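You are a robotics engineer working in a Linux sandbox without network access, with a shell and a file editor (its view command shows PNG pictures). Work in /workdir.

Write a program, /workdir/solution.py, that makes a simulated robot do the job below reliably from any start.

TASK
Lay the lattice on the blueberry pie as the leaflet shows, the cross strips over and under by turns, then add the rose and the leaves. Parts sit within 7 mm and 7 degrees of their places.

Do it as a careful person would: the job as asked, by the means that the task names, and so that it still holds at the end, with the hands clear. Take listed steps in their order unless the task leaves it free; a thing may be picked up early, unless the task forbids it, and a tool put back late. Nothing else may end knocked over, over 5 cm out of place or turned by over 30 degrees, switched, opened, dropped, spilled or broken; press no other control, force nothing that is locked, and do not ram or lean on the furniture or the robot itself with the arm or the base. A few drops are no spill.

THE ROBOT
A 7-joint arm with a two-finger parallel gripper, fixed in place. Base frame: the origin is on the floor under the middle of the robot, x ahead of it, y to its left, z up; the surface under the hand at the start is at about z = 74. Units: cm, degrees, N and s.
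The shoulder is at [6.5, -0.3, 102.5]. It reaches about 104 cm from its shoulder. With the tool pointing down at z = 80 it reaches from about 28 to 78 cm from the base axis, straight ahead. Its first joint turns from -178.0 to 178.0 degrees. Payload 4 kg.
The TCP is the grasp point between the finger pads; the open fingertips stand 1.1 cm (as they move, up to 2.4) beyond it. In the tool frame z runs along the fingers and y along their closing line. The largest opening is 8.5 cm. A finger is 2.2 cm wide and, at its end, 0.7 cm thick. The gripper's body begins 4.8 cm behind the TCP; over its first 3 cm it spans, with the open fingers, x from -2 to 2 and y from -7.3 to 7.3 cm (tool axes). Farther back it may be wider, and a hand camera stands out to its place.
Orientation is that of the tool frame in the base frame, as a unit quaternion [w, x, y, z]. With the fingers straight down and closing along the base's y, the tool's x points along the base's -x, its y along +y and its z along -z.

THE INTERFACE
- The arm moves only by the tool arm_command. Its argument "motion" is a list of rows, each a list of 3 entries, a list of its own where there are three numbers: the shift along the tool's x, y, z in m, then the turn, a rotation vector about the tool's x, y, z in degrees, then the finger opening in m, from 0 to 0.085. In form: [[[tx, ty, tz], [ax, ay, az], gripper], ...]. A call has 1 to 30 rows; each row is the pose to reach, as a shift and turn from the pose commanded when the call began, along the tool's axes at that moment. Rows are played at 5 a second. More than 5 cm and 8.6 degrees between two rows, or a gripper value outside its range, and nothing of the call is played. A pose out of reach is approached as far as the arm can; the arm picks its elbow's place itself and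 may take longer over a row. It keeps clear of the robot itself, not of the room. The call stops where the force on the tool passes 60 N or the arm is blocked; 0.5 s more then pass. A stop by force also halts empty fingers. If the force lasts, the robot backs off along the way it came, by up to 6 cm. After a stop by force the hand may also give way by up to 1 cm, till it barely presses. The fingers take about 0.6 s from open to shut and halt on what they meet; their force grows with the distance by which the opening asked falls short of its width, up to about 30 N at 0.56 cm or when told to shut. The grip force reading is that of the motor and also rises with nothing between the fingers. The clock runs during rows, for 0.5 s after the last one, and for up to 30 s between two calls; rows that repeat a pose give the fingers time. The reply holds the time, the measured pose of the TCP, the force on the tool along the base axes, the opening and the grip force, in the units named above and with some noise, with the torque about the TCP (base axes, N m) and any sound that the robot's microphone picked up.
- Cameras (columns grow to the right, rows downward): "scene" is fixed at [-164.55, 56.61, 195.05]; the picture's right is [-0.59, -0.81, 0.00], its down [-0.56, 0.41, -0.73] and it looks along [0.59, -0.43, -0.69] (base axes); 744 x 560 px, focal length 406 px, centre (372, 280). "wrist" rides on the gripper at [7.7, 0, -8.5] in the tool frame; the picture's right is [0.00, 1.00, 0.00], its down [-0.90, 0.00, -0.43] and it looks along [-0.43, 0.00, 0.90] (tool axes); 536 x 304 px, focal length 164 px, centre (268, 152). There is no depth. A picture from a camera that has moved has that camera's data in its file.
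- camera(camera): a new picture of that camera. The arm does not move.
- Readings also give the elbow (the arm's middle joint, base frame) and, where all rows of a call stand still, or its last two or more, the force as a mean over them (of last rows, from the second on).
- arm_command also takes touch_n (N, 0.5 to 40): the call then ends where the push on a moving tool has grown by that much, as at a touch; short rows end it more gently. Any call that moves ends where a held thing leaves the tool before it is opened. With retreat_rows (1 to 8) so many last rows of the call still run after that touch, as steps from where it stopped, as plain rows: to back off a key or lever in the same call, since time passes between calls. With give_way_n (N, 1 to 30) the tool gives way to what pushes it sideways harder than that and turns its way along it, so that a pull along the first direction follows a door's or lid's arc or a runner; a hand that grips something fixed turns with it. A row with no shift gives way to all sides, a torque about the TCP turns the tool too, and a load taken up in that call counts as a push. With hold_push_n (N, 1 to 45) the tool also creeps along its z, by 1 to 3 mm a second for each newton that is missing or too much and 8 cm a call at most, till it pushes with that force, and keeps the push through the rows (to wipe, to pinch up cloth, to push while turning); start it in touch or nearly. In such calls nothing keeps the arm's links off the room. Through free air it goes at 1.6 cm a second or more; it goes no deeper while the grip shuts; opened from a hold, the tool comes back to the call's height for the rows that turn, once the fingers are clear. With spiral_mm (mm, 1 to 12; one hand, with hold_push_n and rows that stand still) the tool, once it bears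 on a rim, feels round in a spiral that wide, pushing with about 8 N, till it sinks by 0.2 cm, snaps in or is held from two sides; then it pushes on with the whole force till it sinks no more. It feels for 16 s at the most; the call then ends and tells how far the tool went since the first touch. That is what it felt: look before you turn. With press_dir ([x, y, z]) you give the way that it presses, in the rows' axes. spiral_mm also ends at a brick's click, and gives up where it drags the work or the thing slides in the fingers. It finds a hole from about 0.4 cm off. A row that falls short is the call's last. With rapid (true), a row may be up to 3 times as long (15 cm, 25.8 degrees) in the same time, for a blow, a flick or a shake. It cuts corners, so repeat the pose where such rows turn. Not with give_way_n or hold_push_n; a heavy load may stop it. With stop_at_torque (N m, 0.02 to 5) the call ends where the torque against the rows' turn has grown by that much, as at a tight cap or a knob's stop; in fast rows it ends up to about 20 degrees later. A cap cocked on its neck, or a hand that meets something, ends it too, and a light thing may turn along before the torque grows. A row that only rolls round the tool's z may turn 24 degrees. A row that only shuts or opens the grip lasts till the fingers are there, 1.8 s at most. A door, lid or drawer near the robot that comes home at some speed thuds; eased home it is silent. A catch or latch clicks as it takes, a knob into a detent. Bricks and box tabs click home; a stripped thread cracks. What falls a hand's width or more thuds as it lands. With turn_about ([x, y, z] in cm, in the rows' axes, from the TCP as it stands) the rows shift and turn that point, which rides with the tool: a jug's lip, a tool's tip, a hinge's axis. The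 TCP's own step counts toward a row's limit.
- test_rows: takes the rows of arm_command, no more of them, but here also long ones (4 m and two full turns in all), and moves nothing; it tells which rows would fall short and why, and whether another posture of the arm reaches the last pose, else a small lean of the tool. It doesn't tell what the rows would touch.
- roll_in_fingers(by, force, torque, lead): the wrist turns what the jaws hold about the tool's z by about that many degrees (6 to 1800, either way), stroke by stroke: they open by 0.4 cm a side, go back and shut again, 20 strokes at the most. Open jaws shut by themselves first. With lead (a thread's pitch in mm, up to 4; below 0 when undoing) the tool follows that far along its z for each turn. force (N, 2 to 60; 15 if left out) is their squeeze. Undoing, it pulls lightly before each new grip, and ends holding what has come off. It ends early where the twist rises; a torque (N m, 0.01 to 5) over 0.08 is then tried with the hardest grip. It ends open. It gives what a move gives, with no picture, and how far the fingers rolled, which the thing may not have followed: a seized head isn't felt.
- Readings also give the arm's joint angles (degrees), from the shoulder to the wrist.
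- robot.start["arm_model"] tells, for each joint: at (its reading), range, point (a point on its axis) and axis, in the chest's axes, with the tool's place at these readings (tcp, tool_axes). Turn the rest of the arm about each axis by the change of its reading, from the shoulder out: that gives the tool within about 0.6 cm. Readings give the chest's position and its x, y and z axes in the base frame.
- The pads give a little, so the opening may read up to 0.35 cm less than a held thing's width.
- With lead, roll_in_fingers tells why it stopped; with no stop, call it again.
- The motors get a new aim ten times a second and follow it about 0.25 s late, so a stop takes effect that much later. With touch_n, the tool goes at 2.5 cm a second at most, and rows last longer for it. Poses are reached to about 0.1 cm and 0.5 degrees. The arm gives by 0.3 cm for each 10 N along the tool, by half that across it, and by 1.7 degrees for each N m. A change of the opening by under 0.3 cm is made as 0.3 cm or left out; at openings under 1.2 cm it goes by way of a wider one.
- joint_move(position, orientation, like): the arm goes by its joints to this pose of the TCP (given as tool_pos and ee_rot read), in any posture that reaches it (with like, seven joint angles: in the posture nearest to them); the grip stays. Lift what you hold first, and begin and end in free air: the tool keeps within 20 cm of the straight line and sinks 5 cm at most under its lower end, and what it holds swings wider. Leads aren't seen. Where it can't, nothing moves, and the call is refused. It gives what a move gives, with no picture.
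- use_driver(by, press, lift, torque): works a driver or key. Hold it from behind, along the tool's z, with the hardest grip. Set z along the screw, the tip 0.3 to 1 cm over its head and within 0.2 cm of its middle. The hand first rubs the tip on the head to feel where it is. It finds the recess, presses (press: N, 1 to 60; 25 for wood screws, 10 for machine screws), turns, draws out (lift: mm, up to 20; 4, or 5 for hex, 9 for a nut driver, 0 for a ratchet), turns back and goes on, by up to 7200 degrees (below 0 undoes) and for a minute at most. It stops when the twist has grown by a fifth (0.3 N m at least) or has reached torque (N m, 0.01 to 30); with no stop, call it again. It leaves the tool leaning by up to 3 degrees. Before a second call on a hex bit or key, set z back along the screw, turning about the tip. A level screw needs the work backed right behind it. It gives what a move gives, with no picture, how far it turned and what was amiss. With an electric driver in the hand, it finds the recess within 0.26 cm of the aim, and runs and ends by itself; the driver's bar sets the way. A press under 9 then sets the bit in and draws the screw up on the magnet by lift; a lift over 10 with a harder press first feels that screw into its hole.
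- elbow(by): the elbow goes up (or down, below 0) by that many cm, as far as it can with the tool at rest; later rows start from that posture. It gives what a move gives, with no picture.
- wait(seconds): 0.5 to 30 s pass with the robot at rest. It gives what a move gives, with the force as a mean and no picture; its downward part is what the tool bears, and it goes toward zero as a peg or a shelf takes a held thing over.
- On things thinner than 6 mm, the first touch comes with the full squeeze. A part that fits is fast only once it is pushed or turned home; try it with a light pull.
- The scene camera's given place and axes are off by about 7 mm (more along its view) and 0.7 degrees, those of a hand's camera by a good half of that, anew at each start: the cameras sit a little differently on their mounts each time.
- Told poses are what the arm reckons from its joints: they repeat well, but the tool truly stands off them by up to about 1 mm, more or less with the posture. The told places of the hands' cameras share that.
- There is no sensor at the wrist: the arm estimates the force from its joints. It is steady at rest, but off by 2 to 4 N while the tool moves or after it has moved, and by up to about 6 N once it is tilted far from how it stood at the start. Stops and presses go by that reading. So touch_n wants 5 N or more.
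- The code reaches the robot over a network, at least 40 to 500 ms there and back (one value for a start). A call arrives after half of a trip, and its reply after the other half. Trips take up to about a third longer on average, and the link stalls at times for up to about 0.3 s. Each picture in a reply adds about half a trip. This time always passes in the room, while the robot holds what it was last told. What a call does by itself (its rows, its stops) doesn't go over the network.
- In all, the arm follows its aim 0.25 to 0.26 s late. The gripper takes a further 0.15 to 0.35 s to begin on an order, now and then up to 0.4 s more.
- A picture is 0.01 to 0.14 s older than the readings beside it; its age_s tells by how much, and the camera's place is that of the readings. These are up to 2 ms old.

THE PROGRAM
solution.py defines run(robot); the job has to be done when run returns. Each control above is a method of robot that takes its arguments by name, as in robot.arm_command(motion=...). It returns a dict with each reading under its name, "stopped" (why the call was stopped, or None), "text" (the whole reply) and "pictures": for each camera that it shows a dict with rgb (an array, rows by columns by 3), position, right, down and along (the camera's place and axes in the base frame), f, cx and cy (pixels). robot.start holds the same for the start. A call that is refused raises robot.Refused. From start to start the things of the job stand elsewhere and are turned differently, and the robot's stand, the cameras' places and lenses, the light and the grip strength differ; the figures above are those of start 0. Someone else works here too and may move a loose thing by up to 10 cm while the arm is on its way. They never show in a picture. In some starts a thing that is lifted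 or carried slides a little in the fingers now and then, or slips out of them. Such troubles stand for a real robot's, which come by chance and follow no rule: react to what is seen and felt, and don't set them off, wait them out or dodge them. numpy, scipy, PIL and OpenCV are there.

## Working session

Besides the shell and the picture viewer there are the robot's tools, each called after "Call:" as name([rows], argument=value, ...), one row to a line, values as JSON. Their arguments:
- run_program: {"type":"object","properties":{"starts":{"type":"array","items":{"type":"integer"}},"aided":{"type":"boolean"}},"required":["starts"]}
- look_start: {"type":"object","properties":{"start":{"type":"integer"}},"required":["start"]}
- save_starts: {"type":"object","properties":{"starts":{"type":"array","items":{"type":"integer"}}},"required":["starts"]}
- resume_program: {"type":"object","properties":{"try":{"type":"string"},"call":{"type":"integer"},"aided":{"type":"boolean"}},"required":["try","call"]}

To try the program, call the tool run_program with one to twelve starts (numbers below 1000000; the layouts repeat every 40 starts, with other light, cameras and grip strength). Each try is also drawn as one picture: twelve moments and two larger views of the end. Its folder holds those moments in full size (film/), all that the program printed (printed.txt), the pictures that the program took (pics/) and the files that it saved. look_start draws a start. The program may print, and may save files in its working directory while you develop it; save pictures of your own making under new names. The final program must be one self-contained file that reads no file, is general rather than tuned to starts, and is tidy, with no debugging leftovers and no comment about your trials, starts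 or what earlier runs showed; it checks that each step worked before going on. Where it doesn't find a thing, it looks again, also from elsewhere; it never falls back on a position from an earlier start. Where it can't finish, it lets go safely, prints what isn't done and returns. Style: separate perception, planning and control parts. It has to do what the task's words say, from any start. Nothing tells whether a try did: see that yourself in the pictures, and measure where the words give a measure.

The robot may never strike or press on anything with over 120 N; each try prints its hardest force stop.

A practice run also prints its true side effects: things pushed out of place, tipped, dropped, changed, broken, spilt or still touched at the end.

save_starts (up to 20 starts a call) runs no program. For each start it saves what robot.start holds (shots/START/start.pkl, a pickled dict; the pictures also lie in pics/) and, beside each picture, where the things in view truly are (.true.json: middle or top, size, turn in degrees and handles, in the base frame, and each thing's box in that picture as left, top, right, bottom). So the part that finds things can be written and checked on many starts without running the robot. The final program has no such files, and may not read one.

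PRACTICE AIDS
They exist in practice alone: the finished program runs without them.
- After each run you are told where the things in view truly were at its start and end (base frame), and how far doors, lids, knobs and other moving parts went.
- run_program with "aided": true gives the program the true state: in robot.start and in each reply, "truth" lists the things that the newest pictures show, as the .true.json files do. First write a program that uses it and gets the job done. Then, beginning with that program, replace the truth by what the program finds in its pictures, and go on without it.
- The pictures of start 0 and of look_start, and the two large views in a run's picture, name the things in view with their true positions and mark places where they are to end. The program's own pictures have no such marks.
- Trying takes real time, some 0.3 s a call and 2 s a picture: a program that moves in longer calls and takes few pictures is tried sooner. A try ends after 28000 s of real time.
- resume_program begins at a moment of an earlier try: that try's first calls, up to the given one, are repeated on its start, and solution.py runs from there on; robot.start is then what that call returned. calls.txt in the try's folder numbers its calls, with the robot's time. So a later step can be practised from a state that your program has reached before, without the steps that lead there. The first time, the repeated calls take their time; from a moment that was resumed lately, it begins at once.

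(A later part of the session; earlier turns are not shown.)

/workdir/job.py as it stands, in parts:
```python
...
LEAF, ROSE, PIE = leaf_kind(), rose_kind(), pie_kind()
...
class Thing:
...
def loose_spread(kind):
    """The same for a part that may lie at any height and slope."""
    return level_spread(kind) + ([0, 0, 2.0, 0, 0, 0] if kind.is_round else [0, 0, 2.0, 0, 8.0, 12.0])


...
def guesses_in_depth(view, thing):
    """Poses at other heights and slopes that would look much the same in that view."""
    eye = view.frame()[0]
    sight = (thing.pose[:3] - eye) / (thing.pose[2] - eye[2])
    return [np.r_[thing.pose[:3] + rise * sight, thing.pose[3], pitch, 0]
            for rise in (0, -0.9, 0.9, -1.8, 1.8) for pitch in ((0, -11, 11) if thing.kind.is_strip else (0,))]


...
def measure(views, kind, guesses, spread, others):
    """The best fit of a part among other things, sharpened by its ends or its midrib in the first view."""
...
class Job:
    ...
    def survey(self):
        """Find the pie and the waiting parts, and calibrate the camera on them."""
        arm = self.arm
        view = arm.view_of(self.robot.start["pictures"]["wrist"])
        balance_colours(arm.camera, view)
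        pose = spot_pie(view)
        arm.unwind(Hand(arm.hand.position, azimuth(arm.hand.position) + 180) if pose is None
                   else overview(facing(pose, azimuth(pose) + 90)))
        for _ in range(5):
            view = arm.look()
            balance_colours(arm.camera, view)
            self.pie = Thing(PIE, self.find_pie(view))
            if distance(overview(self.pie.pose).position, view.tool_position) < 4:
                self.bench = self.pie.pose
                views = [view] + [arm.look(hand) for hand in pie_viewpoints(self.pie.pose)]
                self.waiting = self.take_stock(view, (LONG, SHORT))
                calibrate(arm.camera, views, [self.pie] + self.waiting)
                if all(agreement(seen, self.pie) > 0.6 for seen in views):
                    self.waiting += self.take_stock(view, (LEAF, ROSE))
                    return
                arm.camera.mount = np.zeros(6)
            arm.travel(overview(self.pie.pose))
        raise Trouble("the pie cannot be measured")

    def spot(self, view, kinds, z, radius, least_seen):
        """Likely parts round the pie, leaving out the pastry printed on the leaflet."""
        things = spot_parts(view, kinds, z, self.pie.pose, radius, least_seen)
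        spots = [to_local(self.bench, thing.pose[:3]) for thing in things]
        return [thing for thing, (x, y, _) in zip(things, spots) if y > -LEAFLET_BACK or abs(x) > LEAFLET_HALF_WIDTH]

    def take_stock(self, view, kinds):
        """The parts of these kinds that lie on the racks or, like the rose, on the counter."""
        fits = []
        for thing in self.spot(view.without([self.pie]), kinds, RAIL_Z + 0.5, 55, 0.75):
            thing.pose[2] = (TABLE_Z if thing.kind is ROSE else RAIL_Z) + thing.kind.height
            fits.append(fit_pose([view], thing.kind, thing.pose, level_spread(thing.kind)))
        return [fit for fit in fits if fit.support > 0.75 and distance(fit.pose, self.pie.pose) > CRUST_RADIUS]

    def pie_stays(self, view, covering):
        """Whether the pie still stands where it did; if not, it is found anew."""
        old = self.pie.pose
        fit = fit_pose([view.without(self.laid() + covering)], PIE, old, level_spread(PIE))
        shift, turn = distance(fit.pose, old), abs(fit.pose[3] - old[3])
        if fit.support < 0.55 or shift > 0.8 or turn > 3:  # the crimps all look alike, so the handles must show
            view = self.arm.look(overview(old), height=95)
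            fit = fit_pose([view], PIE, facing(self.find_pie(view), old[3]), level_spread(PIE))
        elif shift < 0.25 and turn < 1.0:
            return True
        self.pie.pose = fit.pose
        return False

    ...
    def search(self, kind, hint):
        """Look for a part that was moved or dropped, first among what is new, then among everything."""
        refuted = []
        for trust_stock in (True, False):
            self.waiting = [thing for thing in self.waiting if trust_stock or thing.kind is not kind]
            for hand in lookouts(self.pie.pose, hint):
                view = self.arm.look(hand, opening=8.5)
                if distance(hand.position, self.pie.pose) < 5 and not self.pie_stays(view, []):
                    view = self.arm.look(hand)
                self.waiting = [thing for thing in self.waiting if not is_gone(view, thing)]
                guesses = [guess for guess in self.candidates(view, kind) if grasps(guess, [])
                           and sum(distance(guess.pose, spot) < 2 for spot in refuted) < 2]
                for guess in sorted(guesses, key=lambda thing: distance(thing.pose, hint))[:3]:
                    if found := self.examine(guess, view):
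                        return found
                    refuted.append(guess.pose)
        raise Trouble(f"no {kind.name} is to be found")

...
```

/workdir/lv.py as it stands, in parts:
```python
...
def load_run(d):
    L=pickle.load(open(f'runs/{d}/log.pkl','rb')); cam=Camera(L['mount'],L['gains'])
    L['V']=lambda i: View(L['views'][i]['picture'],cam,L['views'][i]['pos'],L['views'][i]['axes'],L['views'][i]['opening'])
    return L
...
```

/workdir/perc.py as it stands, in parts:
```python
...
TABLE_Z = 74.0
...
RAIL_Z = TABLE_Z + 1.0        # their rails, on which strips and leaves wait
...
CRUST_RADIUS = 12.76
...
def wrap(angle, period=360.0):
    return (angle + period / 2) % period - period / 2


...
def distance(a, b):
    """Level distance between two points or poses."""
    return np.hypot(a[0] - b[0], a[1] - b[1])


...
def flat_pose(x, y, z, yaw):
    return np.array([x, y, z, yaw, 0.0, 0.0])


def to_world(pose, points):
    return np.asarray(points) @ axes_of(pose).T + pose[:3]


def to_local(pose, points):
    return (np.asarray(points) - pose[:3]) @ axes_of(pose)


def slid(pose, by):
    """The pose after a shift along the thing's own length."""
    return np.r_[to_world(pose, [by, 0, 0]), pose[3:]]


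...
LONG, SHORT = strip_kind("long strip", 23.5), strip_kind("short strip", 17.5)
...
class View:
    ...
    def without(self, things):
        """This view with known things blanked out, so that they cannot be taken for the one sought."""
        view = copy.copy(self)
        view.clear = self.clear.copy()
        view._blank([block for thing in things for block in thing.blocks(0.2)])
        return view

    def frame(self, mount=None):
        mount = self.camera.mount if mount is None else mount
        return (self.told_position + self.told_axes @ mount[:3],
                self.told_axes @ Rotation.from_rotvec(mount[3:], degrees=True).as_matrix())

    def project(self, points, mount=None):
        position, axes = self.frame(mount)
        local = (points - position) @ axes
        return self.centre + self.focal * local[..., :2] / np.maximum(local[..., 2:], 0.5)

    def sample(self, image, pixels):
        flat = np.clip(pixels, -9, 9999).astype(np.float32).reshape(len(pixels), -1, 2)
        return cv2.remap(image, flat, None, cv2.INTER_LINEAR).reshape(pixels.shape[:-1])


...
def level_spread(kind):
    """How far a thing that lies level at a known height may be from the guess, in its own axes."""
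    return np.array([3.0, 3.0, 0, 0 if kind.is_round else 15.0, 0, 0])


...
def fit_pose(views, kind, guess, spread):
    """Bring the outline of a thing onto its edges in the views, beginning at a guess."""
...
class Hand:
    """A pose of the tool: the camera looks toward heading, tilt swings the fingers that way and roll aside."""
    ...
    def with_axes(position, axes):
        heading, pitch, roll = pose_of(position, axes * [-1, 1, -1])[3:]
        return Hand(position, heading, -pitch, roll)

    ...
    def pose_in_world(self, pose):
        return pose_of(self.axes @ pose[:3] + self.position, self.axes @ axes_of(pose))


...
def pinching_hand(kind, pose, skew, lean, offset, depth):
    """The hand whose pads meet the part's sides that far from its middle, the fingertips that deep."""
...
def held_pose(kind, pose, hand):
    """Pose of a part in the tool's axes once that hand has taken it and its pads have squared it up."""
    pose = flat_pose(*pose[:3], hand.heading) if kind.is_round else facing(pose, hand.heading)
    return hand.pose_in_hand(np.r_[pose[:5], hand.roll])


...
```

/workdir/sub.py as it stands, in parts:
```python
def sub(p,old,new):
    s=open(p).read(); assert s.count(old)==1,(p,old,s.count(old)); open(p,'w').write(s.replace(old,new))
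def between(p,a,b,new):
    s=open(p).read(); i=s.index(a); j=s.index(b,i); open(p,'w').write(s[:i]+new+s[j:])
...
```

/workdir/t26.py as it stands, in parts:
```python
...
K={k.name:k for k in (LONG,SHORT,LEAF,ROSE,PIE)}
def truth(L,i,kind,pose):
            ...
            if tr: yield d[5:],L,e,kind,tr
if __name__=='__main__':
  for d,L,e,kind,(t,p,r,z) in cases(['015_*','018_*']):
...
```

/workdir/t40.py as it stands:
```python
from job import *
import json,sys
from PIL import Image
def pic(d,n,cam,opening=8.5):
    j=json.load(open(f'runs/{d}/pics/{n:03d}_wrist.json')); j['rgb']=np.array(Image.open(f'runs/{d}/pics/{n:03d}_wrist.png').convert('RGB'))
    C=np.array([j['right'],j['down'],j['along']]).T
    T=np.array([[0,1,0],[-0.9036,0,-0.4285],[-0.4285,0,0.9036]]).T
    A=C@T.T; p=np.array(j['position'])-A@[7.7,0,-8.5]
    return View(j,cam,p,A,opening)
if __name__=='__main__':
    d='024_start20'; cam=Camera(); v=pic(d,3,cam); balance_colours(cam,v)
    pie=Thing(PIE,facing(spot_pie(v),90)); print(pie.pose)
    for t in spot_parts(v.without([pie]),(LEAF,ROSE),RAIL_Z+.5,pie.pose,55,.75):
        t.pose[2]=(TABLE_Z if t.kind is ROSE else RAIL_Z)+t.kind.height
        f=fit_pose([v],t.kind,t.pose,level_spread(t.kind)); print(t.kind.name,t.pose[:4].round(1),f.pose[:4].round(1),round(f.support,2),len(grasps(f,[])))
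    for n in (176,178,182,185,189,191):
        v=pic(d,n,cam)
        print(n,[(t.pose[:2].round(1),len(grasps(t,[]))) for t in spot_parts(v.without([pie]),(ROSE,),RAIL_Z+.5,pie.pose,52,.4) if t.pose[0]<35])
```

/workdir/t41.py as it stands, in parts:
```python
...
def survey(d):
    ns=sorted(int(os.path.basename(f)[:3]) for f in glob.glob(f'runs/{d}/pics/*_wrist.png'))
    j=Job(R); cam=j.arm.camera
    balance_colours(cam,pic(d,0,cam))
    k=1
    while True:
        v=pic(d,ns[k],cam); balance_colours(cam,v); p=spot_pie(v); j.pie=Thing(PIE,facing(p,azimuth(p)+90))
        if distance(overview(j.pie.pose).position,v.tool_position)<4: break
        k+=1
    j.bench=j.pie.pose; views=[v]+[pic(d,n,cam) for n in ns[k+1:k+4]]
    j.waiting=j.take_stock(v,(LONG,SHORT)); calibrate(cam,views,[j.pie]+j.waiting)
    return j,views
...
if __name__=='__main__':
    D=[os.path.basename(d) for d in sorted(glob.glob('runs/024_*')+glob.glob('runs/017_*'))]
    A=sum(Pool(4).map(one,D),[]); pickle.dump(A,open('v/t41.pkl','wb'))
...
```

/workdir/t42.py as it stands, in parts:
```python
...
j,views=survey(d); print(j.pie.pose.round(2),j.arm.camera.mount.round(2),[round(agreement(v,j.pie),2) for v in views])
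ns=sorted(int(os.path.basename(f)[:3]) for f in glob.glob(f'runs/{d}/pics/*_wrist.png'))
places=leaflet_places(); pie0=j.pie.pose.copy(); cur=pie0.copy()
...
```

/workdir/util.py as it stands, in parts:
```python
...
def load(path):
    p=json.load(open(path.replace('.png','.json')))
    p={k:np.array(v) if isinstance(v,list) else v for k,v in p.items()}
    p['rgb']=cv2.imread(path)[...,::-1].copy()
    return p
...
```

View /workdir/v/a.png

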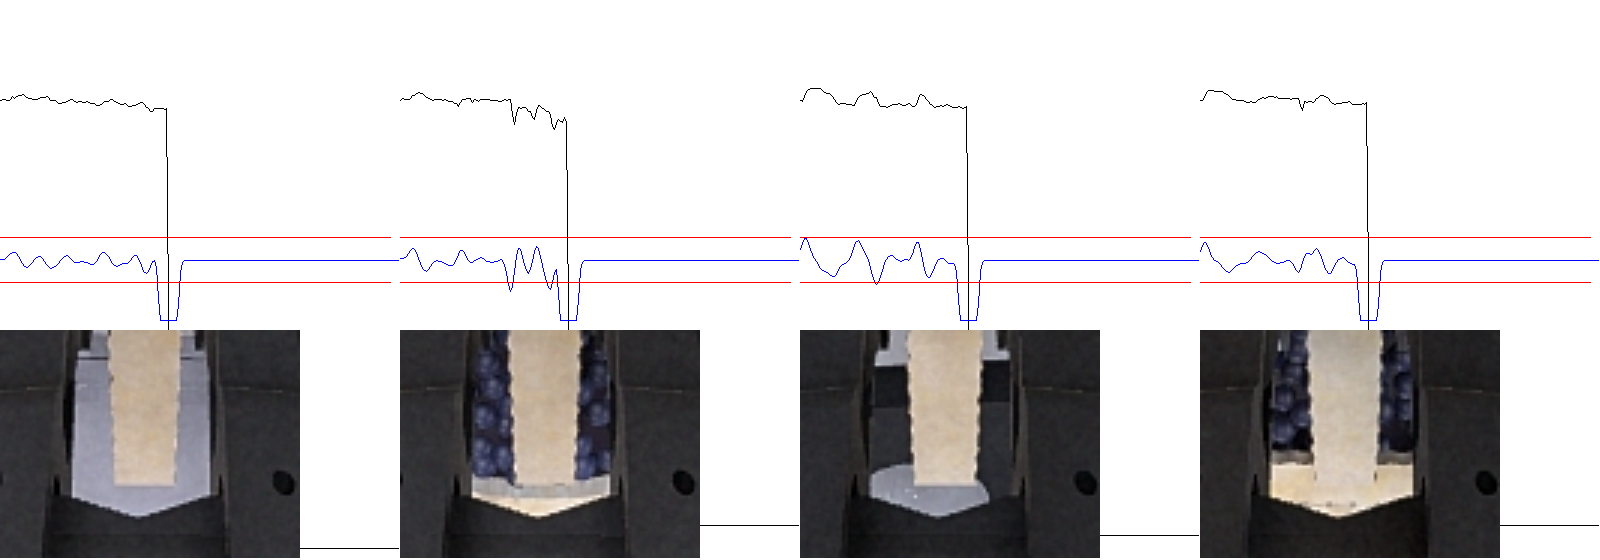

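```bash
cd /workdir && cat lv.py; ls src; cat src/z*.py | head -170; cat mk.sh fault.sh; ls runs | cut -d_ -f1 | uniq -c | tr '\n' ';'
```

```text
import pickle,numpy as np,cv2
from perc import *
from util import save,tile
def load_run(d):
    L=pickle.load(open(f'runs/{d}/log.pkl','rb')); cam=Camera(L['mount'],L['gains'])
    L['V']=lambda i: View(L['views'][i]['picture'],cam,L['views'][i]['pos'],L['views'][i]['axes'],L['views'][i]['opening'])
    return L
def flat(v,centre,z,half,cell,yaw=0):
    s=np.arange(-half,half,cell); a,b=np.meshgrid(s,-s)
    P=np.array([*centre[:2],z])+a[...,None]*direction(yaw)+b[...,None]*direction(yaw+90)
    q=v.project(P).astype(np.float32)
    return np.clip(cv2.remap(v.rgb*v.camera.gains.astype(np.float32),q[...,0],q[...,1],cv2.INTER_CUBIC),0,255).astype(np.uint8)
a_head.py
b_perc.py
c_plan.py
d_ctl.py
e_base.py
e_job.py
f_base.py
f_leaflet.py
f_now.py
z_dev.py


# ---- practice harness ----
import pickle, time, traceback, contextlib, sys
_LOG = dict(truth=None, views=[], events=[], n=0, t=0, notes=[])
def _true(kind, pose):
    T = [t for t in _LOG['truth'] or [] if kind.name.split()[0] in t['name'] and 'leaflet' not in t['name']]
    if not T: return None, None
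    t = min(T, key=lambda t: np.linalg.norm(np.array(t['centre']) - pose[:3]))
    c = np.array(t['centre']); c[2] = sum(t['foot_top_z']) / 2 + kind.height / 2
    return np.r_[to_local(pose, c), 0 if kind.is_round else wrap(t['yaw'] - pose[3], 180)], t
def _err(kind, pose):
    e, t = _true(kind, pose)
    return 'true ?' if e is None else 'true %.2f %.2f %.2f %.1f t%d' % (*e, t['tilt'])
def _p(pose): return '[' + ' '.join('%.2f' % x for x in pose) + ']'
class _Spy:
    def __init__(s, r): s.r = r; s.start = r.start; s.Refused = r.Refused
    def __getattr__(s, name):
        def call(**kw):
            r = getattr(s.r, name)(**kw); _LOG['n'] += 1
            if 'truth' in r: _LOG['truth'] = r['truth']
            if r.get('stopped'): print('   STOP call', _LOG['n'], r['stopped'][:90], r.get('tool_pos')); _LOG['notes'].append('stop')
            extra = [k for k in r if 'sound' in k or 'heard' in k]
            if extra: print('   SOUND', [r[k] for k in extra])
            if 'joint angles' in r: _LOG.setdefault('joints', []).append(r['joint angles']); _LOG['t'] = r['time_s']; _LOG['f'] = r['grasp_force']
            return r
        return call
def _wrap(owner, name, after):
    inner = getattr(owner, name)
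    def outer(*a, **k):
        r = inner(*a, **k); after(r, *a, **k); return r
    setattr(owner, name, outer)
def _before(owner, name, before):
    inner = getattr(owner, name)
    def outer(*a, **k):
        before(*a, **k); return inner(*a, **k)
    setattr(owner, name, outer)
def _on_view(v, arm, picture):
    v.index = len(_LOG['views'])
    _LOG['views'].append(dict(picture=picture, pos=v.tool_position, axes=v.tool_axes, opening=v.opening, truth=_LOG['truth'], call=_LOG['n']))
    _LOG['camera'] = arm.camera
_wrap(Arm, 'view_of', _on_view)
def _on_read(arm, reply, trust):
    if trust < 1:
        w, x, y, z = reply['ee_rot']
        d = (np.linalg.norm(reply['tool_pos'] - arm._aim), np.degrees((Rotation.from_quat([x, y, z, w]) * arm._turn.inv()).magnitude()))
        _LOG.setdefault('dev', []).append(d)
        if d[0] > .5 or d[1] > 1.5: print('   SHORT %.2f %.2f' % d); _LOG['notes'].append('short')
_before(Arm, '_read', _on_read)
_before(Arm, 'unwind', lambda a, h: _LOG['n'] and (print('   UNWIND', a.joints), _LOG['notes'].append('unwind')))
_measure = measure
def measure(views, kind, guesses, spread, others):
    f = _measure(views, kind, guesses, spread, others)
    if sys._getframe(1).f_code.co_name != 'find_in_hand':
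        print('   %s #%s %s sup %.2f/%d %s' % (sys._getframe(1).f_code.co_name, ','.join(str(v.index) for v in views), _p(f.pose), f.support, f.in_sight, _err(kind, f.pose)))
        _LOG['events'].append((sys._getframe(1).f_code.co_name, [v.index for v in views], kind.name, f.pose, guesses, [(o.kind.name, o.pose) for o in others]))
    return f
_find_in_hand = find_in_hand
def find_in_hand(view, kind, expected, others):
    p = _find_in_hand(view, kind, expected, others)
    print('   hand #%d %s | exp %s f%.1f' % (view.index, 'LOST' if p is None else 'same' if p is expected else 'SLID ' + _p(p - expected), _err(kind, expected), _LOG['f']))
    if p is not expected: _LOG['notes'].append('%s@%d' % ('lost' if p is None else 'slid', view.index))
    _LOG['events'].append(('hand', [view.index], kind.name, p, [expected], [(o.kind.name, o.pose) for o in others]))
    return p
_before(Job, 'put_in_place', lambda j, place, part: print('==', place.name, place.kind.name, round(place.x, 1), round(place.y, 1), 'call', _LOG['n'], 't', _LOG['t']))
def _placed(r, j, place, part):
    print('   DONE', _err(place.kind, place.pose(j.pie.pose)))
_wrap(Job, 'put_in_place', _placed)
_before(Job, 'search', lambda j, kind, hint: (print('   SEARCH', _p(hint)), _LOG['notes'].append('search@%d' % len(_LOG['views']))))
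_before(Job, 'examine', lambda j, g, v: (print('   EXAMINE', _p(g.pose)), _LOG['notes'].append('exam@%d' % len(_LOG['views']))))
_wrap(Job, 'pie_stays', lambda r, j, v, c: r or (print('   PIE MOVED', _p(j.pie.pose)), _LOG['notes'].append('pie@%d' % v.index)))
_wrap(Job, 'review', lambda r, j: print('review', [(p.name, p.x, p.y) for p in r]))
_wrap(Job, 'spot', lambda r, j, v, kinds, z, *a: print('   spot #%d z%.1f' % (v.index, z), [(t.kind.name[:2], *t.pose[[0, 1, 3]].round().astype(int).tolist()) for t in r][:10]))
def _surveyed(r, j):
    print('mount', _p(j.arm.camera.mount), 'pie', _p(j.pie.pose), 'stock', ''.join(t.kind.name[:2] for t in j.waiting)); _LOG['job'] = j; _LOG['pie'] = j.pie.pose
_wrap(Job, 'survey', _surveyed)
_plan_grasp = plan_grasp
def plan_grasp(part, target, obstacles):
    g = _plan_grasp(part, target, obstacles)
    if g and sys._getframe(1).f_code.co_name == 'advance':
        print('   grasp tilt %.0f twist %.0f stretch %.1f depth %.2f open %.1f pinch %.2f' % (g.hand.tilt, g.hand.twist, g.hand.stretch, g.depth, g.opening, g.pinch))
    return g
_before(Job, 'shove', lambda j, s, h, by: (print('   SHOVE', _p(by), 'at', _p(to_local(s.pose, h.hand.position)), 'open %.2f depth %.2f' % (h.opening, h.depth), 'from', _p(to_local(j.pie.pose, s.pose[:3]))), _LOG['notes'].append('shove')))
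#FAULTS
_run = run
def run(robot):
    t0 = time.process_time()
    with open('log.txt', 'w') as f, contextlib.redirect_stdout(f):
        try:
            _run(_Spy(robot))
        except Exception:
            print(traceback.format_exc())
    print(open('log.txt').read().strip().split('\n')[-1][:200])
    j = _LOG.pop('job', None)
    print(' '.join(_LOG['notes'])[:300], '| cpu', round(time.process_time() - t0), 'pics', len(_LOG['views']))
    if j: _LOG['pie'] = j.pie.pose
    cam = _LOG.pop('camera'); _LOG['mount'], _LOG['gains'] = cam.mount, cam.gains
    pickle.dump(_LOG, open('log.pkl', 'wb'))
# usage: sh mk.sh [fault-file]   (practice build)
cat src/a_head.py src/b_perc.py src/c_plan.py src/d_ctl.py > perc.py
cat perc.py src/e_job.py > job.py
python3 - "$1" <<'P'
import sys
h=open('src/z_dev.py').read().replace('#FAULTS',open(sys.argv[1]).read() if sys.argv[1] else '')
open('solution.py','w').write(open('job.py').read()+h)
P
python3 -c "import solution"
# usage: sh fault.sh 'SEED=..; DROP_AT=..; RATES=..'
(echo "$1"; cat src/f_base.py) > src/f_now.py && sh mk.sh src/f_now.py
      1 002;      1 003;      1 004;      1 005;      1 006;      8 007;      2 008;      2 009;      2 010;      3 011;      8 012;      3 013;      5 014;      6 015;     12 016;     12 017;      8 018;      8 019;      6 020;      2 021;      4 022;      1 023;     10 024;
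```

```bash
cd /workdir && cat > t44.py <<'E'
# data set of end measurements: (view, kind, pose fitted laterally, true overrun) 
from t26 import *
import os, t41
from multiprocessing import Pool
STEPS=np.arange(-4.5,3.5,.04); LANES=np.linspace(-1.0,1.0,21)
def patch(v,kind,pose,end):
    lanes=np.broadcast_arrays(end*(kind.length/2+STEPS[:,None]),LANES,0.0)
    px=v.project(to_world(pose,np.stack(lanes,-1)))
    return dict(light=v.sample(v.channels['light'],px),dough=v.sample(v.channels['dough'],px),clear=v.sample(v.clear,px),scale=np.linalg.norm(np.diff(px[:,10],axis=0),axis=1)/.04)
def one(d):
    L=load_run(d[5:]); out=[]; V={}
    for e in L['events']:
        if e[0] not in('hand','locate','examine') or 'strip' not in e[2] or e[3] is None: continue
        kind=K[e[2]]; i=e[1][0]; v=L['V'](i); pose=e[3].copy(); tr=truth(L,i,kind,pose)
        if L['views'][i]['truth']:
            if not tr: continue
            off=to_local(pose,[*tr[0]['centre'][:2],pose[2]])
            if abs(off[1])>.4 or abs(wrap(tr[0]['yaw']-pose[3],180))>3: continue
            pose=slid(pose,off[0])
        if e[0]=='hand':
            pose=fit_pose([v],kind,pose,np.array([0,.03,0,0,0,0])).pose
        side=np.sign(to_local(pose,v.frame()[0])[0])
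        for end,nm in ((side,'near'),(-side,'far')):
            out.append(dict(run=d[5:],i=i,ev=e[0],kind=e[2],end=nm,**patch(v,kind,pose,end)))
    return out
def plain(d):
    j,views=t41.survey(d); out=[]
    ns=sorted(int(os.path.basename(f)[:3]) for f in glob.glob(f'runs/{d}/pics/*_wrist.png'))
    hand=Hand(np.zeros(3),0); 
    for n in ns[5:]:
        v=t41.pic(d,n,j.arm.camera,2.2); h=Hand.with_axes(v.tool_position,v.tool_axes)
        if v.tool_position[2]>85.2 or abs(h.tilt)>1: continue
        fits=[]
        for kind in (LONG,SHORT):
            ph=pinching_hand(kind,flat_pose(0,0,0,0),0,0,0,.8); e=h.pose_in_world(held_pose(kind,flat_pose(0,0,0,0),ph))
            fits.append(fit_pose([v],kind,e,np.array([0,.03,0,0,0,0])))
        f=fits[0] if fits[0].support>fits[1].support-.08 else fits[1]
        if f.support<.6: continue
        for end,nm in ((-1,'near'),(1,'far')):
            out.append(dict(run=d,i=n,ev='hand',kind=f.kind.name,end=nm,**patch(v,f.kind,f.pose,end)))
    return out
if __name__=='__main__':
    P=Pool(4)
    D=[d for d in sorted(sum([glob.glob('runs/%s_*'%r) for r in ('012','016','017','018','019','020','022')],[])) if os.path.exists(d+'/log.pkl')]
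    A=sum(P.map(one,D),[]); B=sum(P.map(plain,[os.path.basename(d) for d in sorted(glob.glob('runs/024_*'))]),[])
    pickle.dump(A+B,open('v/ends.pkl','wb')); print(len(A),len(B))
E
time python3 t44.py
cat > t45.py <<'E'
import pickle,numpy as np,collections
from scipy.ndimage import gaussian_filter1d
A=pickle.load(open('v/ends.pkl','rb')); STEPS=np.arange(-4.5,3.5,.04)
def first(slope,seen,thr):
    peaks=np.flatnonzero((slope[:-3]>thr)&(slope[:-3]>=np.max([slope[1:-2],slope[2:-1]],axis=0))&seen[3:])
    return STEPS[peaks[0]] if len(peaks) and peaks[0]>5 else np.nan
def variant(half,red,thr,sig=2.0):
    def f(a):
        l=slice(10-half,11+half); L=np.log(a['light'][:,l]+10)
        s=np.abs(red(gaussian_filter1d(L,sig,axis=0,order=1,mode='nearest'),axis=1))/.04
        return first(s,np.logical_and.accumulate(a['clear'][:,l].min(1)>.99),thr)
    return f
def rep(name,f):
    C=collections.defaultdict(collections.Counter)
    for a in A:
        r=f(a); C[(a['ev'][:3] if a['ev']=='hand' else 'loo',a['kind'][0],a['end'])]['nan' if np.isnan(r) else 'ok' if abs(r)<.35 else 'early' if r<0 else 'late']+=1
    print('%-16s'%name,' | '.join('%s %d/%d/%d/%d'%(''.join(k)[:5],C[k]['ok'],C[k]['nan'],C[k]['early'],C[k]['late']) for k in sorted(C)))
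if __name__=='__main__':
    print('ok/nan/early/late')
    for half in (8,6,5):
        for red in (np.mean,np.median):
            for thr in (.3,.38,.5): rep('%d %s %.2f'%(half,red.__name__,thr),variant(half,red,thr))
E
python3 t45.py
```

```text
4200 364
ok/nan/early/late
8 mean 0.30      hanlf 12/690/15/0 | hanln 2/698/17/0 | hansf 171/273/3/4 | hansn 449/2/0/0 | loolf 631/18/3/33 | looln 679/3/2/1 | loosf 362/28/1/38 | loosn 424/0/1/4
8 mean 0.38      hanlf 12/690/15/0 | hanln 2/698/17/0 | hansf 163/280/3/5 | hansn 448/2/0/1 | loolf 617/26/2/40 | looln 679/3/2/1 | loosf 349/50/1/29 | loosn 424/0/1/4
8 mean 0.50      hanlf 12/692/13/0 | hanln 2/698/17/0 | hansf 144/298/3/6 | hansn 448/2/0/1 | loolf 581/35/1/68 | looln 678/3/2/2 | loosf 333/77/1/18 | loosn 424/0/1/4
8 median 0.30    hanlf 12/689/16/0 | hanln 2/698/17/0 | hansf 171/274/2/4 | hansn 449/2/0/0 | loolf 634/14/3/34 | looln 673/9/2/1 | loosf 373/13/2/41 | loosn 424/0/1/4
8 median 0.38    hanlf 12/689/16/0 | hanln 2/698/17/0 | hansf 163/281/2/5 | hansn 449/2/0/0 | loolf 616/26/2/41 | looln 673/9/2/1 | loosf 358/31/2/38 | loosn 423/0/1/5
8 median 0.50    hanlf 12/691/14/0 | hanln 2/698/17/0 | hansf 146/297/2/6 | hansn 448/2/0/1 | loolf 578/35/1/71 | looln 672/9/2/2 | loosf 341/61/2/25 | loosn 420/0/1/8
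6 mean 0.30      hanlf 12/690/15/0 | hanln 2/698/17/0 | hansf 171/273/3/4 | hansn 448/2/0/1 | loolf 632/15/3/35 | looln 679/3/2/1 | loosf 362/30/1/36 | loosn 423/0/2/4
6 mean 0.38      hanlf 12/690/15/0 | hanln 2/698/17/0 | hansf 160/283/3/5 | hansn 448/2/0/1 | loolf 617/26/2/40 | looln 679/3/2/1 | loosf 350/51/1/27 | loosn 424/0/1/4
6 mean 0.50      hanlf 12/692/13/0 | hanln 2/698/17/0 | hansf 146/296/3/6 | hansn 448/2/0/1 | loolf 581/34/2/68 | looln 678/3/2/2 | loosf 333/78/1/17 | loosn 422/0/1/6
6 median 0.30    hanlf 12/689/16/0 | hanln 2/698/17/0 | hansf 172/273/2/4 | hansn 449/2/0/0 | loolf 638/9/3/35 | looln 673/9/2/1 | loosf 373/13/2/41 | loosn 424/0/1/4
6 median 0.38    hanlf 12/689/16/0 | hanln 2/698/17/0 | hansf 163/281/2/5 | hansn 449/2/0/0 | loolf 617/24/2/42 | looln 673/9/2/1 | loosf 358/32/2/37 | loosn 423/0/1/5
6 median 0.50    hanlf 12/692/13/0 | hanln 2/698/17/0 | hansf 146/297/2/6 | hansn 448/2/0/1 | loolf 581/33/2/69 | looln 673/9/2/1 | loosf 341/62/2/24 | loosn 420/0/1/8
5 mean 0.30      hanlf 12/690/15/0 | hanln 2/698/17/0 | hansf 173/272/2/4 | hansn 448/2/0/1 | loolf 635/12/3/35 | looln 675/7/2/1 | loosf 366/25/1/37 | loosn 421/0/3/5
5 mean 0.38      hanlf 12/690/15/0 | hanln 2/698/17/0 | hansf 161/283/2/5 | hansn 448/2/0/1 | loolf 616/26/2/41 | looln 675/7/2/1 | loosf 350/49/1/29 | loosn 422/0/1/6
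5 mean 0.50      hanlf 12/692/13/0 | hanln 2/698/17/0 | hansf 146/297/2/6 | hansn 448/2/0/1 | loolf 581/35/2/67 | looln 675/7/2/1 | loosf 333/76/1/19 | loosn 422/0/1/6
5 median 0.30    hanlf 12/689/16/0 | hanln 2/698/17/0 | hansf 172/272/3/4 | hansn 449/2/0/0 | loolf 640/9/4/32 | looln 673/9/2/1 | loosf 373/13/2/41 | loosn 424/0/1/4
5 median 0.38    hanlf 12/689/16/0 | hanln 2/698/17/0 | hansf 162/282/2/5 | hansn 449/2/0/0 | loolf 619/22/2/42 | looln 673/9/2/1 | loosf 358/31/2/38 | loosn 423/0/1/5
5 median 0.50    hanlf 12/693/12/0 | hanln 2/698/17/0 | hansf 146/297/2/6 | hansn 448/2/0/1 | loolf 583/31/2/69 | looln 673/9/2/1 | loosf 341/61/2/25 | loosn 420/0/1/8
real	1m21.746s
user	2m35.418s
sys	0m3.526s
```

```bash
cd /workdir && cat > t46.py <<'E'
from t45 import *
fs=[variant(8,np.mean,.38),variant(6,np.median,.38),variant(6,np.mean,.38)]
for a in A:
    r=[f(a) for f in fs]
    if any(x<-.35 for x in r): print(a['run'],a['i'],a['ev'],a['kind'][0],a['end'],np.round(r,1))
# interior ripple per run
M=collections.defaultdict(lambda:np.zeros(3))
for a in A:
    if a['run'][:3] not in('024','017','012'): continue
    for k,(half,red) in enumerate(((8,np.mean),(6,np.mean),(6,np.median))):
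        l=slice(10-half,11+half); s=np.abs(red(gaussian_filter1d(np.log(a['light'][:,l]+10),2,axis=0,order=1,mode='nearest'),axis=1))/.04
        seen=np.logical_and.accumulate(a['clear'][:,l].min(1)>.99); n=min(seen.sum()-8,100)
        if n>5: M[a['run']][k]=max(M[a['run']][k],s[:n].max())
print(' '.join('%s %s'%(k[9:],v.round(2)) for k,v in M.items()))
print([(a['i'],a['kind'][0]) for a in A if a['run']=='024_start29' and a['end']=='near'])
E
python3 t46.py
```

```text
017_start1000 34 hand s far [-1.1 -1.1 -1.1]
017_start1000 35 hand s far [-0.9 -0.9 -0.9]
018_start16 56 locate l near [-0.5 -0.5 -0.5]
018_start7 46 locate l near [-0.4 -0.4 -0.4]
018_start7 46 locate l far [-1.7 -1.7 -1.7]
018_start7 83 locate s far [-0.3 -0.4 -0.3]
018_start7 91 locate s far [-0.5 -0.5 -0.5]
019_start16 72 examine s near [-0.4 -0.5 -0.5]
019_start19 34 examine l far [-1.  -1.1 -0.9]
022_start45 15 hand s far [-0.4 -0.3 -0.4]
024_start20 35 hand l near [-3. -3. -3.]
024_start20 35 hand l far [ nan -2.7  nan]
024_start20 38 hand l near [-3. -3. -3.]
024_start20 38 hand l far [-2.7 -2.7 -2.7]
024_start20 118 hand l near [-3. -3. -3.]
024_start20 118 hand l far [-2.7 -2.7 -2.7]
024_start20 121 hand l near [-3. -3. -3.]
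024_start20 121 hand l far [-2.8 -2.8 -2.8]
024_start20 134 hand l near [-3. -3. -3.]
024_start20 134 hand l far [-2.8 -2.8 -2.8]
024_start21 53 hand l near [-2.9 -2.9 -2.9]
024_start25 36 hand l near [-3. -3. -3.]
024_start25 36 hand l far [-2.7 -2.7 -2.7]
024_start25 38 hand l near [-3. -3. -3.]
024_start25 38 hand l far [-2.7 -2.7 -2.7]
024_start25 53 hand l near [-2.9 -2.9 -2.9]
024_start25 53 hand l far [-2.7 -2.7 -2.7]
024_start25 119 hand l near [-2.9 -2.9 -2.9]
024_start25 119 hand l far [-2.6 -2.6 -2.6]
024_start25 122 hand l near [-2.9 -2.9 -2.9]
024_start25 122 hand l far [-2.6 -2.6 -2.6]
024_start25 135 hand l near [-2.9 -2.9 -2.9]
024_start25 135 hand l far [-2.7 -2.7 -2.7]
024_start25 138 hand l near [-2.9 -2.9 -2.9]
024_start25 138 hand l far [-2.7 -2.7 -2.6]
024_start29 52 hand l near [-3. -3. -3.]
024_start29 52 hand l far [-2.8 -2.8 -2.8]
024_start29 69 hand l near [-2.9 -2.9 -2.9]
024_start29 69 hand l far [-2.7 -2.7 -2.7]
024_start29 151 hand l near [-3. -3. -3.]
024_start29 151 hand l far [-2.7 -2.7 -2.7]
024_start29 167 hand l near [-3. -3. -3.]
024_start29 167 hand l far [-2.6 -2.6 -2.6]
1000 [1.6  1.65 1.88] 2001 [0.26 0.26 0.27] 3002 [0.15 0.17 0.11] 4003 [0.15 0.18 0.11] 532 [0.19 0.2  0.16] 573 [0.14 0.18 0.13] 614 [0.15 0.18 0.13] 655 [0.15 0.18 0.15] 696 [0.21 0.22 0.19] 737 [0.17 0.2  0.16] 778 [0.2  0.22 0.14] 819 [0.21 0.25 0.24] 20 [3.   3.21 3.39] 21 [3.5  3.49 3.48] 22 [0.18 0.21 0.16] 23 [0.14 0.17 0.14] 24 [0.17 0.2  0.15] 25 [4.17 4.15 4.13] 26 [0.2  0.22 0.18] 27 [0.16 0.19 0.14] 28 [0.15 0.17 0.16] 29 [3.72 3.69 3.74]
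[(19, 'l'), (38, 'l'), (52, 'l'), (55, 's'), (69, 'l'), (86, 'l'), (119, 'l'), (135, 'l'), (151, 'l'), (154, 's'), (167, 'l'), (185, 'l'), (202, 'l')]
```

```bash
cd /workdir && cp -r src src_v19 && cp job.py job_v19.py && cat sub.py && python3 - <<'E'
import pickle,numpy as np
A=pickle.load(open('v/t41.pkl','rb'))
leaves=[a for a in A if a[3]<0 and 15<abs(a[2])<45 and a[3]>-18]
print('leaf: rose-minus-leaf support',np.sort([a[4][3]-a[4][2] for a in leaves])[-12:].round(2))
E
cat > t47.py <<'E'
from t26 import *
from multiprocessing import Pool
def one(d):
    L=load_run(d[5:]); out=[]
    for e in L['events']:
        if e[0] not in('locate','examine') or 'strip' in e[2]: continue
        kind=K[e[2]]; other=ROSE if kind is LEAF else LEAF; views=[L['V'](i) for i in e[1]]
        tr=truth(L,e[1][0],kind,e[3])
        if L['views'][e[1][0]]['truth'] and not tr: continue
        g=Thing(other,flat_pose(*e[3][:4]))
        f=measure(views,other,guesses_in_depth(views[0],g),loose_spread(other),[Thing(K[n],q) for n,q in e[5]])
        out.append((kind.name,len(views),f.support))
    return out
if __name__=='__main__':
    R=sum(Pool(4).map(one,sorted(glob.glob('runs/01[89]_*')+glob.glob('runs/020_*'))),[])
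    for k in ('leaf','rose'):
        for n in (1,2): s=np.sort([r[2] for r in R if r[:2]==(k,n)]); print('real',k,n,'views',len(s),s[-8:].round(2),np.median(s).round(2))
E
python3 t47.py
```

```text
def sub(p,old,new):
    s=open(p).read(); assert s.count(old)==1,(p,old,s.count(old)); open(p,'w').write(s.replace(old,new))
def between(p,a,b,new):
    s=open(p).read(); i=s.index(a); j=s.index(b,i); open(p,'w').write(s[:i]+new+s[j:])
A,B,C,D,E,Z=['src/%s.py'%n for n in 'a_head b_perc c_plan d_ctl e_job z_dev'.split()]
leaf: rose-minus-leaf support [-0.36 -0.36 -0.32 -0.32 -0.32 -0.31 -0.26 -0.23 -0.2  -0.17 -0.01  0.  ]
real leaf 1 views 185 [0.73 0.73 0.73 0.73 0.73 0.73 0.73 0.76] 0.69
real leaf 2 views 42 [0.5  0.5  0.51 0.51 0.51 0.52 0.52 0.56] 0.48
real rose 1 views 35 [1. 1. 1. 1. 1. 1. 1. 1.] 1.0
real rose 2 views 15 [0.63 0.66 0.7  0.71 0.71 0.71 0.76 0.76] 0.63
```

```bash
cd /workdir && python3 - <<'E'
from sub import *
between(E,'    def take_stock(','    def pie_stays(','''    def take_stock(self, views, kinds):
        """The parts of these kinds that lie on the racks or, like the rose, on the counter.

        They are spotted in the first view, and all views have a say in what kind each one is."""
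        views, stock = [view.without([self.pie]) for view in views], []
        for thing in self.spot(views[0], kinds, RAIL_Z + 0.5, 55, 0.75):
            x, y, _, yaw = thing.pose[:4]
            fits = [fit_pose(views, kind, flat_pose(x, y, (TABLE_Z if kind is ROSE else RAIL_Z) + kind.height, yaw),
                             level_spread(kind)) for kind in kinds]
            stock.append(max(fits, key=lambda fit: fit.support + 0.1 * (fit.kind is thing.kind)))
        return [fit for fit in stock if fit.support > 0.75 and distance(fit.pose, self.pie.pose) > CRUST_RADIUS]

''')
sub(E,'self.take_stock(view, (LONG, SHORT))','self.take_stock([view], (LONG, SHORT))')
sub(E,'self.take_stock(view, (LEAF, ROSE))','self.take_stock(views, (LEAF, ROSE))')
sub(E,'if trust_stock or thing.kind is not kind]','if trust_stock or thing.kind.colour != kind.colour]')
sub('t41.py','j.take_stock(v,(LONG,SHORT))','j.take_stock([v],(LONG,SHORT))')
E
sh mk.sh && cat > t48.py <<'E'
from t41 import *
import job_v19 as O
def one(d):
    try: j,views=survey(d)
    except Exception as e: return d+' '+repr(e)
    g=j.take_stock(views,(LEAF,ROSE)); c=lambda L,k:sum(t.kind is k for t in L)
    s=j.take_stock(views[:1],(LONG,SHORT))
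    return '%s %d%d %d%d %d%d min %.2f %.2f'%(d,c(j.waiting,LONG),c(j.waiting,SHORT),c(s,LONG),c(s,SHORT),c(g,LEAF),c(g,ROSE),min(t.support for t in j.waiting),min(t.support for t in g))
if __name__=='__main__':
    D=[os.path.basename(d) for d in sorted(glob.glob('runs/024_*')+glob.glob('runs/01[2679]_*'))]
    print(' | '.join(Pool(4).map(one,D)))
E
python3 t48.py
```

```text
Still running in the background as job /tmp/bash_jobs.1000/facf4b2cb7a2 (pid 8557).
```

```bash
ps aux --sort=-%cpu | head -8 | cut -c1-150; nproc; cat /tmp/bash_jobs.1000/facf4b2cb7a2/std*
```

```text
USER       PID %CPU %MEM    VSZ   RSS TTY      STAT START   TIME COMMAND
root      4019  0.3  0.0      0     0 ?        I    00:19   0:43 [kdamond.0]
root         1  0.2  0.3  66104 13856 ?        S<Ll Jan02   2:35 /process_api --firecracker-init --addr 0.0.0.0:2024 --max-ws-buffer-size 32768 --bloc
root      7563  0.0  0.0      0     0 ?        I    03:22   0:00 [kworker/1:1-mm_percpu_wq]
root      7487  0.0  0.0      0     0 ?        I    03:19   0:00 [kworker/0:1-events_power_efficient]
root      8384  0.0  0.0      0     0 ?        I    03:43   0:00 [kworker/0:2-virtio_vsock]
root      8412  0.0  0.0      0     0 ?        I    03:44   0:00 [kworker/1:2-virtio_vsock]
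2
012_start10 64 64 61 min 0.88 0.99 | 012_start11 64 64 61 min 0.90 0.96 | 012_start12 64 64 61 min 0.87 0.97 | 012_start13 64 64 61 min 1.00 0.96 | 012_start14 64 64 61 min 1.00 0.98 | 012_start15 64 64 61 min 0.94 0.95 | 012_start17 64 64 61 min 0.90 1.00 | 012_start9 64 64 61 min 1.00 1.00 | 016_start122 64 64 61 min 0.95 0.92 | 016_start163 64 64 61 min 0.88 0.98 | 016_start204 64 64 61 min 0.98 0.97 | 016_start245 64 64 61 min 0.90 0.89 | 016_start286 64 64 61 min 0.90 0.98 | 016_start327 64 64 61 min 0.99 1.00 | 016_start368 64 64 61 min 0.99 0.99 | 016_start40 64 64 61 min 0.98 0.99 | 016_start409 64 64 61 min 1.00 1.00 | 016_start450 64 64 61 min 0.98 1.00 | 016_start491 64 64 61 min 1.00 1.00 | 016_start81 64 64 61 min 0.98 0.91 | 017_start1000 64 64 61 min 0.99 1.00 | 017_start2001 64 64 61 min 1.00 0.99 | 017_start3002 64 64 61 min 0.88 0.85 | 017_start4003 64 64 61 min 0.89 0.99 | 017_start532 64 64 61 min 1.00 0.96 | 017_start573 64 64 61 min 0.90 1.00 | 017_start614 64 64 61 min 0.97 0.98 | 017_start655 64 64 61 min 1.00 0.97 | 017_start696 64 64 61 min 0.87 0.98 | 017_start737 64 64 61 min 0.91 1.00 | 017_start778 64 64 61 min 0.88 0.98 | 017_start819 64 64 61 min 1.00 1.00 | 019_start0 64 64 61 min 0.89 0.99 | 019_start16 64 64 61 min 1.00 0.93 | 019_start18 64 64 61 min 0.97 0.99 | 019_start19 64 64 61 min 0.88 0.98 | 019_start3 64 64 61 min 0.92 0.97 | 019_start6 64 64 61 min 1.00 0.98 | 019_start7 64 64 61 min 0.97 0.97 | 019_start9 64 64 61 min 1.00 1.00 | 024_start20 64 64 61 min 0.95 0.98 | 024_start21 64 64 61 min 1.00 0.98 | 024_start22 64 64 61 min 1.00 0.98 | 024_start23 64 64 61 min 1.00 0.98 | 024_start24 64 64 61 min 0.90 1.00 | 024_start25 64 64 61 min 0.88 0.98 | 024_start26 64 64 61 min 0.97 0.99 | 024_start27 64 64 61 min 1.00 0.98 | 024_start28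 64 64 61 min 1.00 0.91 | 024_start29 64 64 61 min 0.99 0.99
```

Call:
run_program(starts=[20,29], aided=true)

```text
start 20: the program ran to its end; ended at 350 s after 255 calls; force stops 0; side effects: none; picture: runs/025_start20/film.png
truly, at the start (base frame, cm): short frozen strip middle [43.3, -33.8, 75.2], turned -4.0 degrees; long frozen strip middle [43.9, -23.9, 75.2], turned -4.0 degrees; short frozen strip middle [43.6, -28.8, 75.2], turned -4.0 degrees; short frozen strip middle [39.2, 47.4, 75.2], turned -3.0 degrees; long frozen strip middle [44.3, -18.9, 75.2], turned -4.0 degrees; long frozen strip middle [44.6, -13.9, 75.2], turned -4.0 degrees; long frozen strip middle [38.8, 37.4, 75.2], turned -3.0 degrees; short frozen strip middle [39.0, 42.4, 75.2], turned -3.0 degrees; long frozen strip middle [38.6, 32.4, 75.2], turned -3.0 degrees; long frozen strip middle [38.3, 27.4, 75.2], turned -3.0 degrees; pastry leaf middle [55.9, 44.0, 75.2], turned -93.0 degrees; pastry leaf middle [55.6, 36.6, 75.2], turned -93.0 degrees; pastry leaf middle [55.2, 29.2, 75.2], turned -93.0 degrees; pastry leaf middle [61.2, -17.6, 75.2], turned -94.0 degrees; pastry leaf middle [60.7, -25.0, 75.2], turned -94.0 degrees; pastry leaf middle [60.2, -32.4, 75.2], turned -94.0 degrees
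truly, at the end (base frame, cm): short frozen strip middle [55.3, 6.5, 79.5], turned 90.0 degrees; long frozen strip middle [46.5, 2.1, 80.0], turned 0.0 degrees; short frozen strip middle [46.5, -2.3, 79.0], turned 0.0 degrees; short frozen strip middle [37.7, 6.6, 79.5], turned 90.0 degrees; long frozen strip middle [50.8, 6.6, 79.5], turned 89.0 degrees; long frozen strip middle [46.5, 6.5, 79.0], turned 0.0 degrees; long frozen strip middle [46.5, 10.9, 80.0], turned 0.0 degrees; short frozen strip middle [46.6, 15.3, 79.0], turned 0.0 degrees; long frozen strip middle [42.1, 6.5, 79.5], turned 90.0 degrees; long frozen strip middle [46.4, 6.6, 79.5], turned 90.0 degrees; pastry leaf middle [46.5, 2.2, 80.5], turned -89.0 degrees; pastry leaf middle [52.9, 2.0, 80.5], turned 147.0 degrees; pastry leaf middle [39.9, 10.9, 80.5], turned 147.0 degrees; pastry leaf middle [39.8, 2.2, 80.5], turned 33.0 degrees; pastry leaf middle [53.1, 10.8, 80.5], turned 35.0 degrees; pastry leaf middle [46.5, 10.9, 80.5], turned 90.0 degrees
The lattice, the rose and the leaves are in place.
 | cpu 16 pics 76

start 29: the program ran to its end; ended at 374 s after 273 calls; force stops 0; side effects: none; picture: runs/025_start29/film.png
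truly, at the start (base frame, cm): short frozen strip middle [34.7, -24.1, 75.2], turned -6.0 degrees; long frozen strip middle [35.7, -14.1, 75.2], turned -6.0 degrees; short frozen strip middle [35.2, -19.1, 75.2], turned -6.0 degrees; short frozen strip middle [34.3, 56.1, 75.2], turned 0.0 degrees; long frozen strip middle [36.3, -9.2, 75.2], turned -6.0 degrees; long frozen strip middle [36.8, -4.2, 75.2], turned -6.0 degrees; long frozen strip middle [34.2, 46.1, 75.2], turned 0.0 degrees; short frozen strip middle [34.2, 51.1, 75.2], turned 0.0 degrees; long frozen strip middle [34.2, 41.1, 75.2], turned 0.0 degrees; long frozen strip middle [34.2, 36.1, 75.2], turned 0.0 degrees; pastry leaf middle [51.1, 53.4, 75.2], turned -90.0 degrees; pastry leaf middle [51.0, 46.0, 75.2], turned -90.0 degrees; pastry leaf middle [51.0, 38.6, 75.2], turned -90.0 degrees; pastry leaf middle [53.2, -8.5, 75.2], turned -96.0 degrees; pastry leaf middle [52.5, -15.9, 75.2], turned -96.0 degrees; pastry leaf middle [51.7, -23.2, 75.2], turned -96.0 degrees
truly, at the end (base frame, cm): short frozen strip middle [32.7, 16.6, 79.5], turned 90.0 degrees; long frozen strip middle [41.8, 11.8, 80.0], turned 1.0 degrees; short frozen strip middle [41.8, 7.8, 79.0], turned 1.0 degrees; short frozen strip middle [50.3, 16.7, 79.5], turned 91.0 degrees; long frozen strip middle [37.3, 16.6, 79.5], turned 91.0 degrees; long frozen strip middle [41.6, 16.6, 79.5], turned 91.0 degrees; long frozen strip middle [41.4, 20.8, 80.0], turned 1.0 degrees; short frozen strip middle [41.5, 25.3, 79.0], turned 1.0 degrees; long frozen strip middle [45.9, 16.6, 79.5], turned 91.0 degrees; long frozen strip middle [41.5, 16.5, 79.0], turned 1.0 degrees; pastry leaf middle [41.5, 12.1, 80.5], turned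 -90.0 degrees; pastry leaf middle [41.5, 20.9, 80.5], turned -90.0 degrees; pastry leaf middle [48.2, 12.2, 80.5], turned 145.0 degrees; pastry leaf middle [35.0, 21.0, 80.5], turned -35.0 degrees; pastry leaf middle [35.0, 12.0, 80.5], turned 35.0 degrees; pastry leaf middle [47.9, 21.0, 80.5], turned 33.0 degrees
The lattice, the rose and the leaves are in place.
slid@18 exam@21 slid@30 pie@39 slid@43 pie@44 slid@49 pie@77 | cpu 17 pics 83
```

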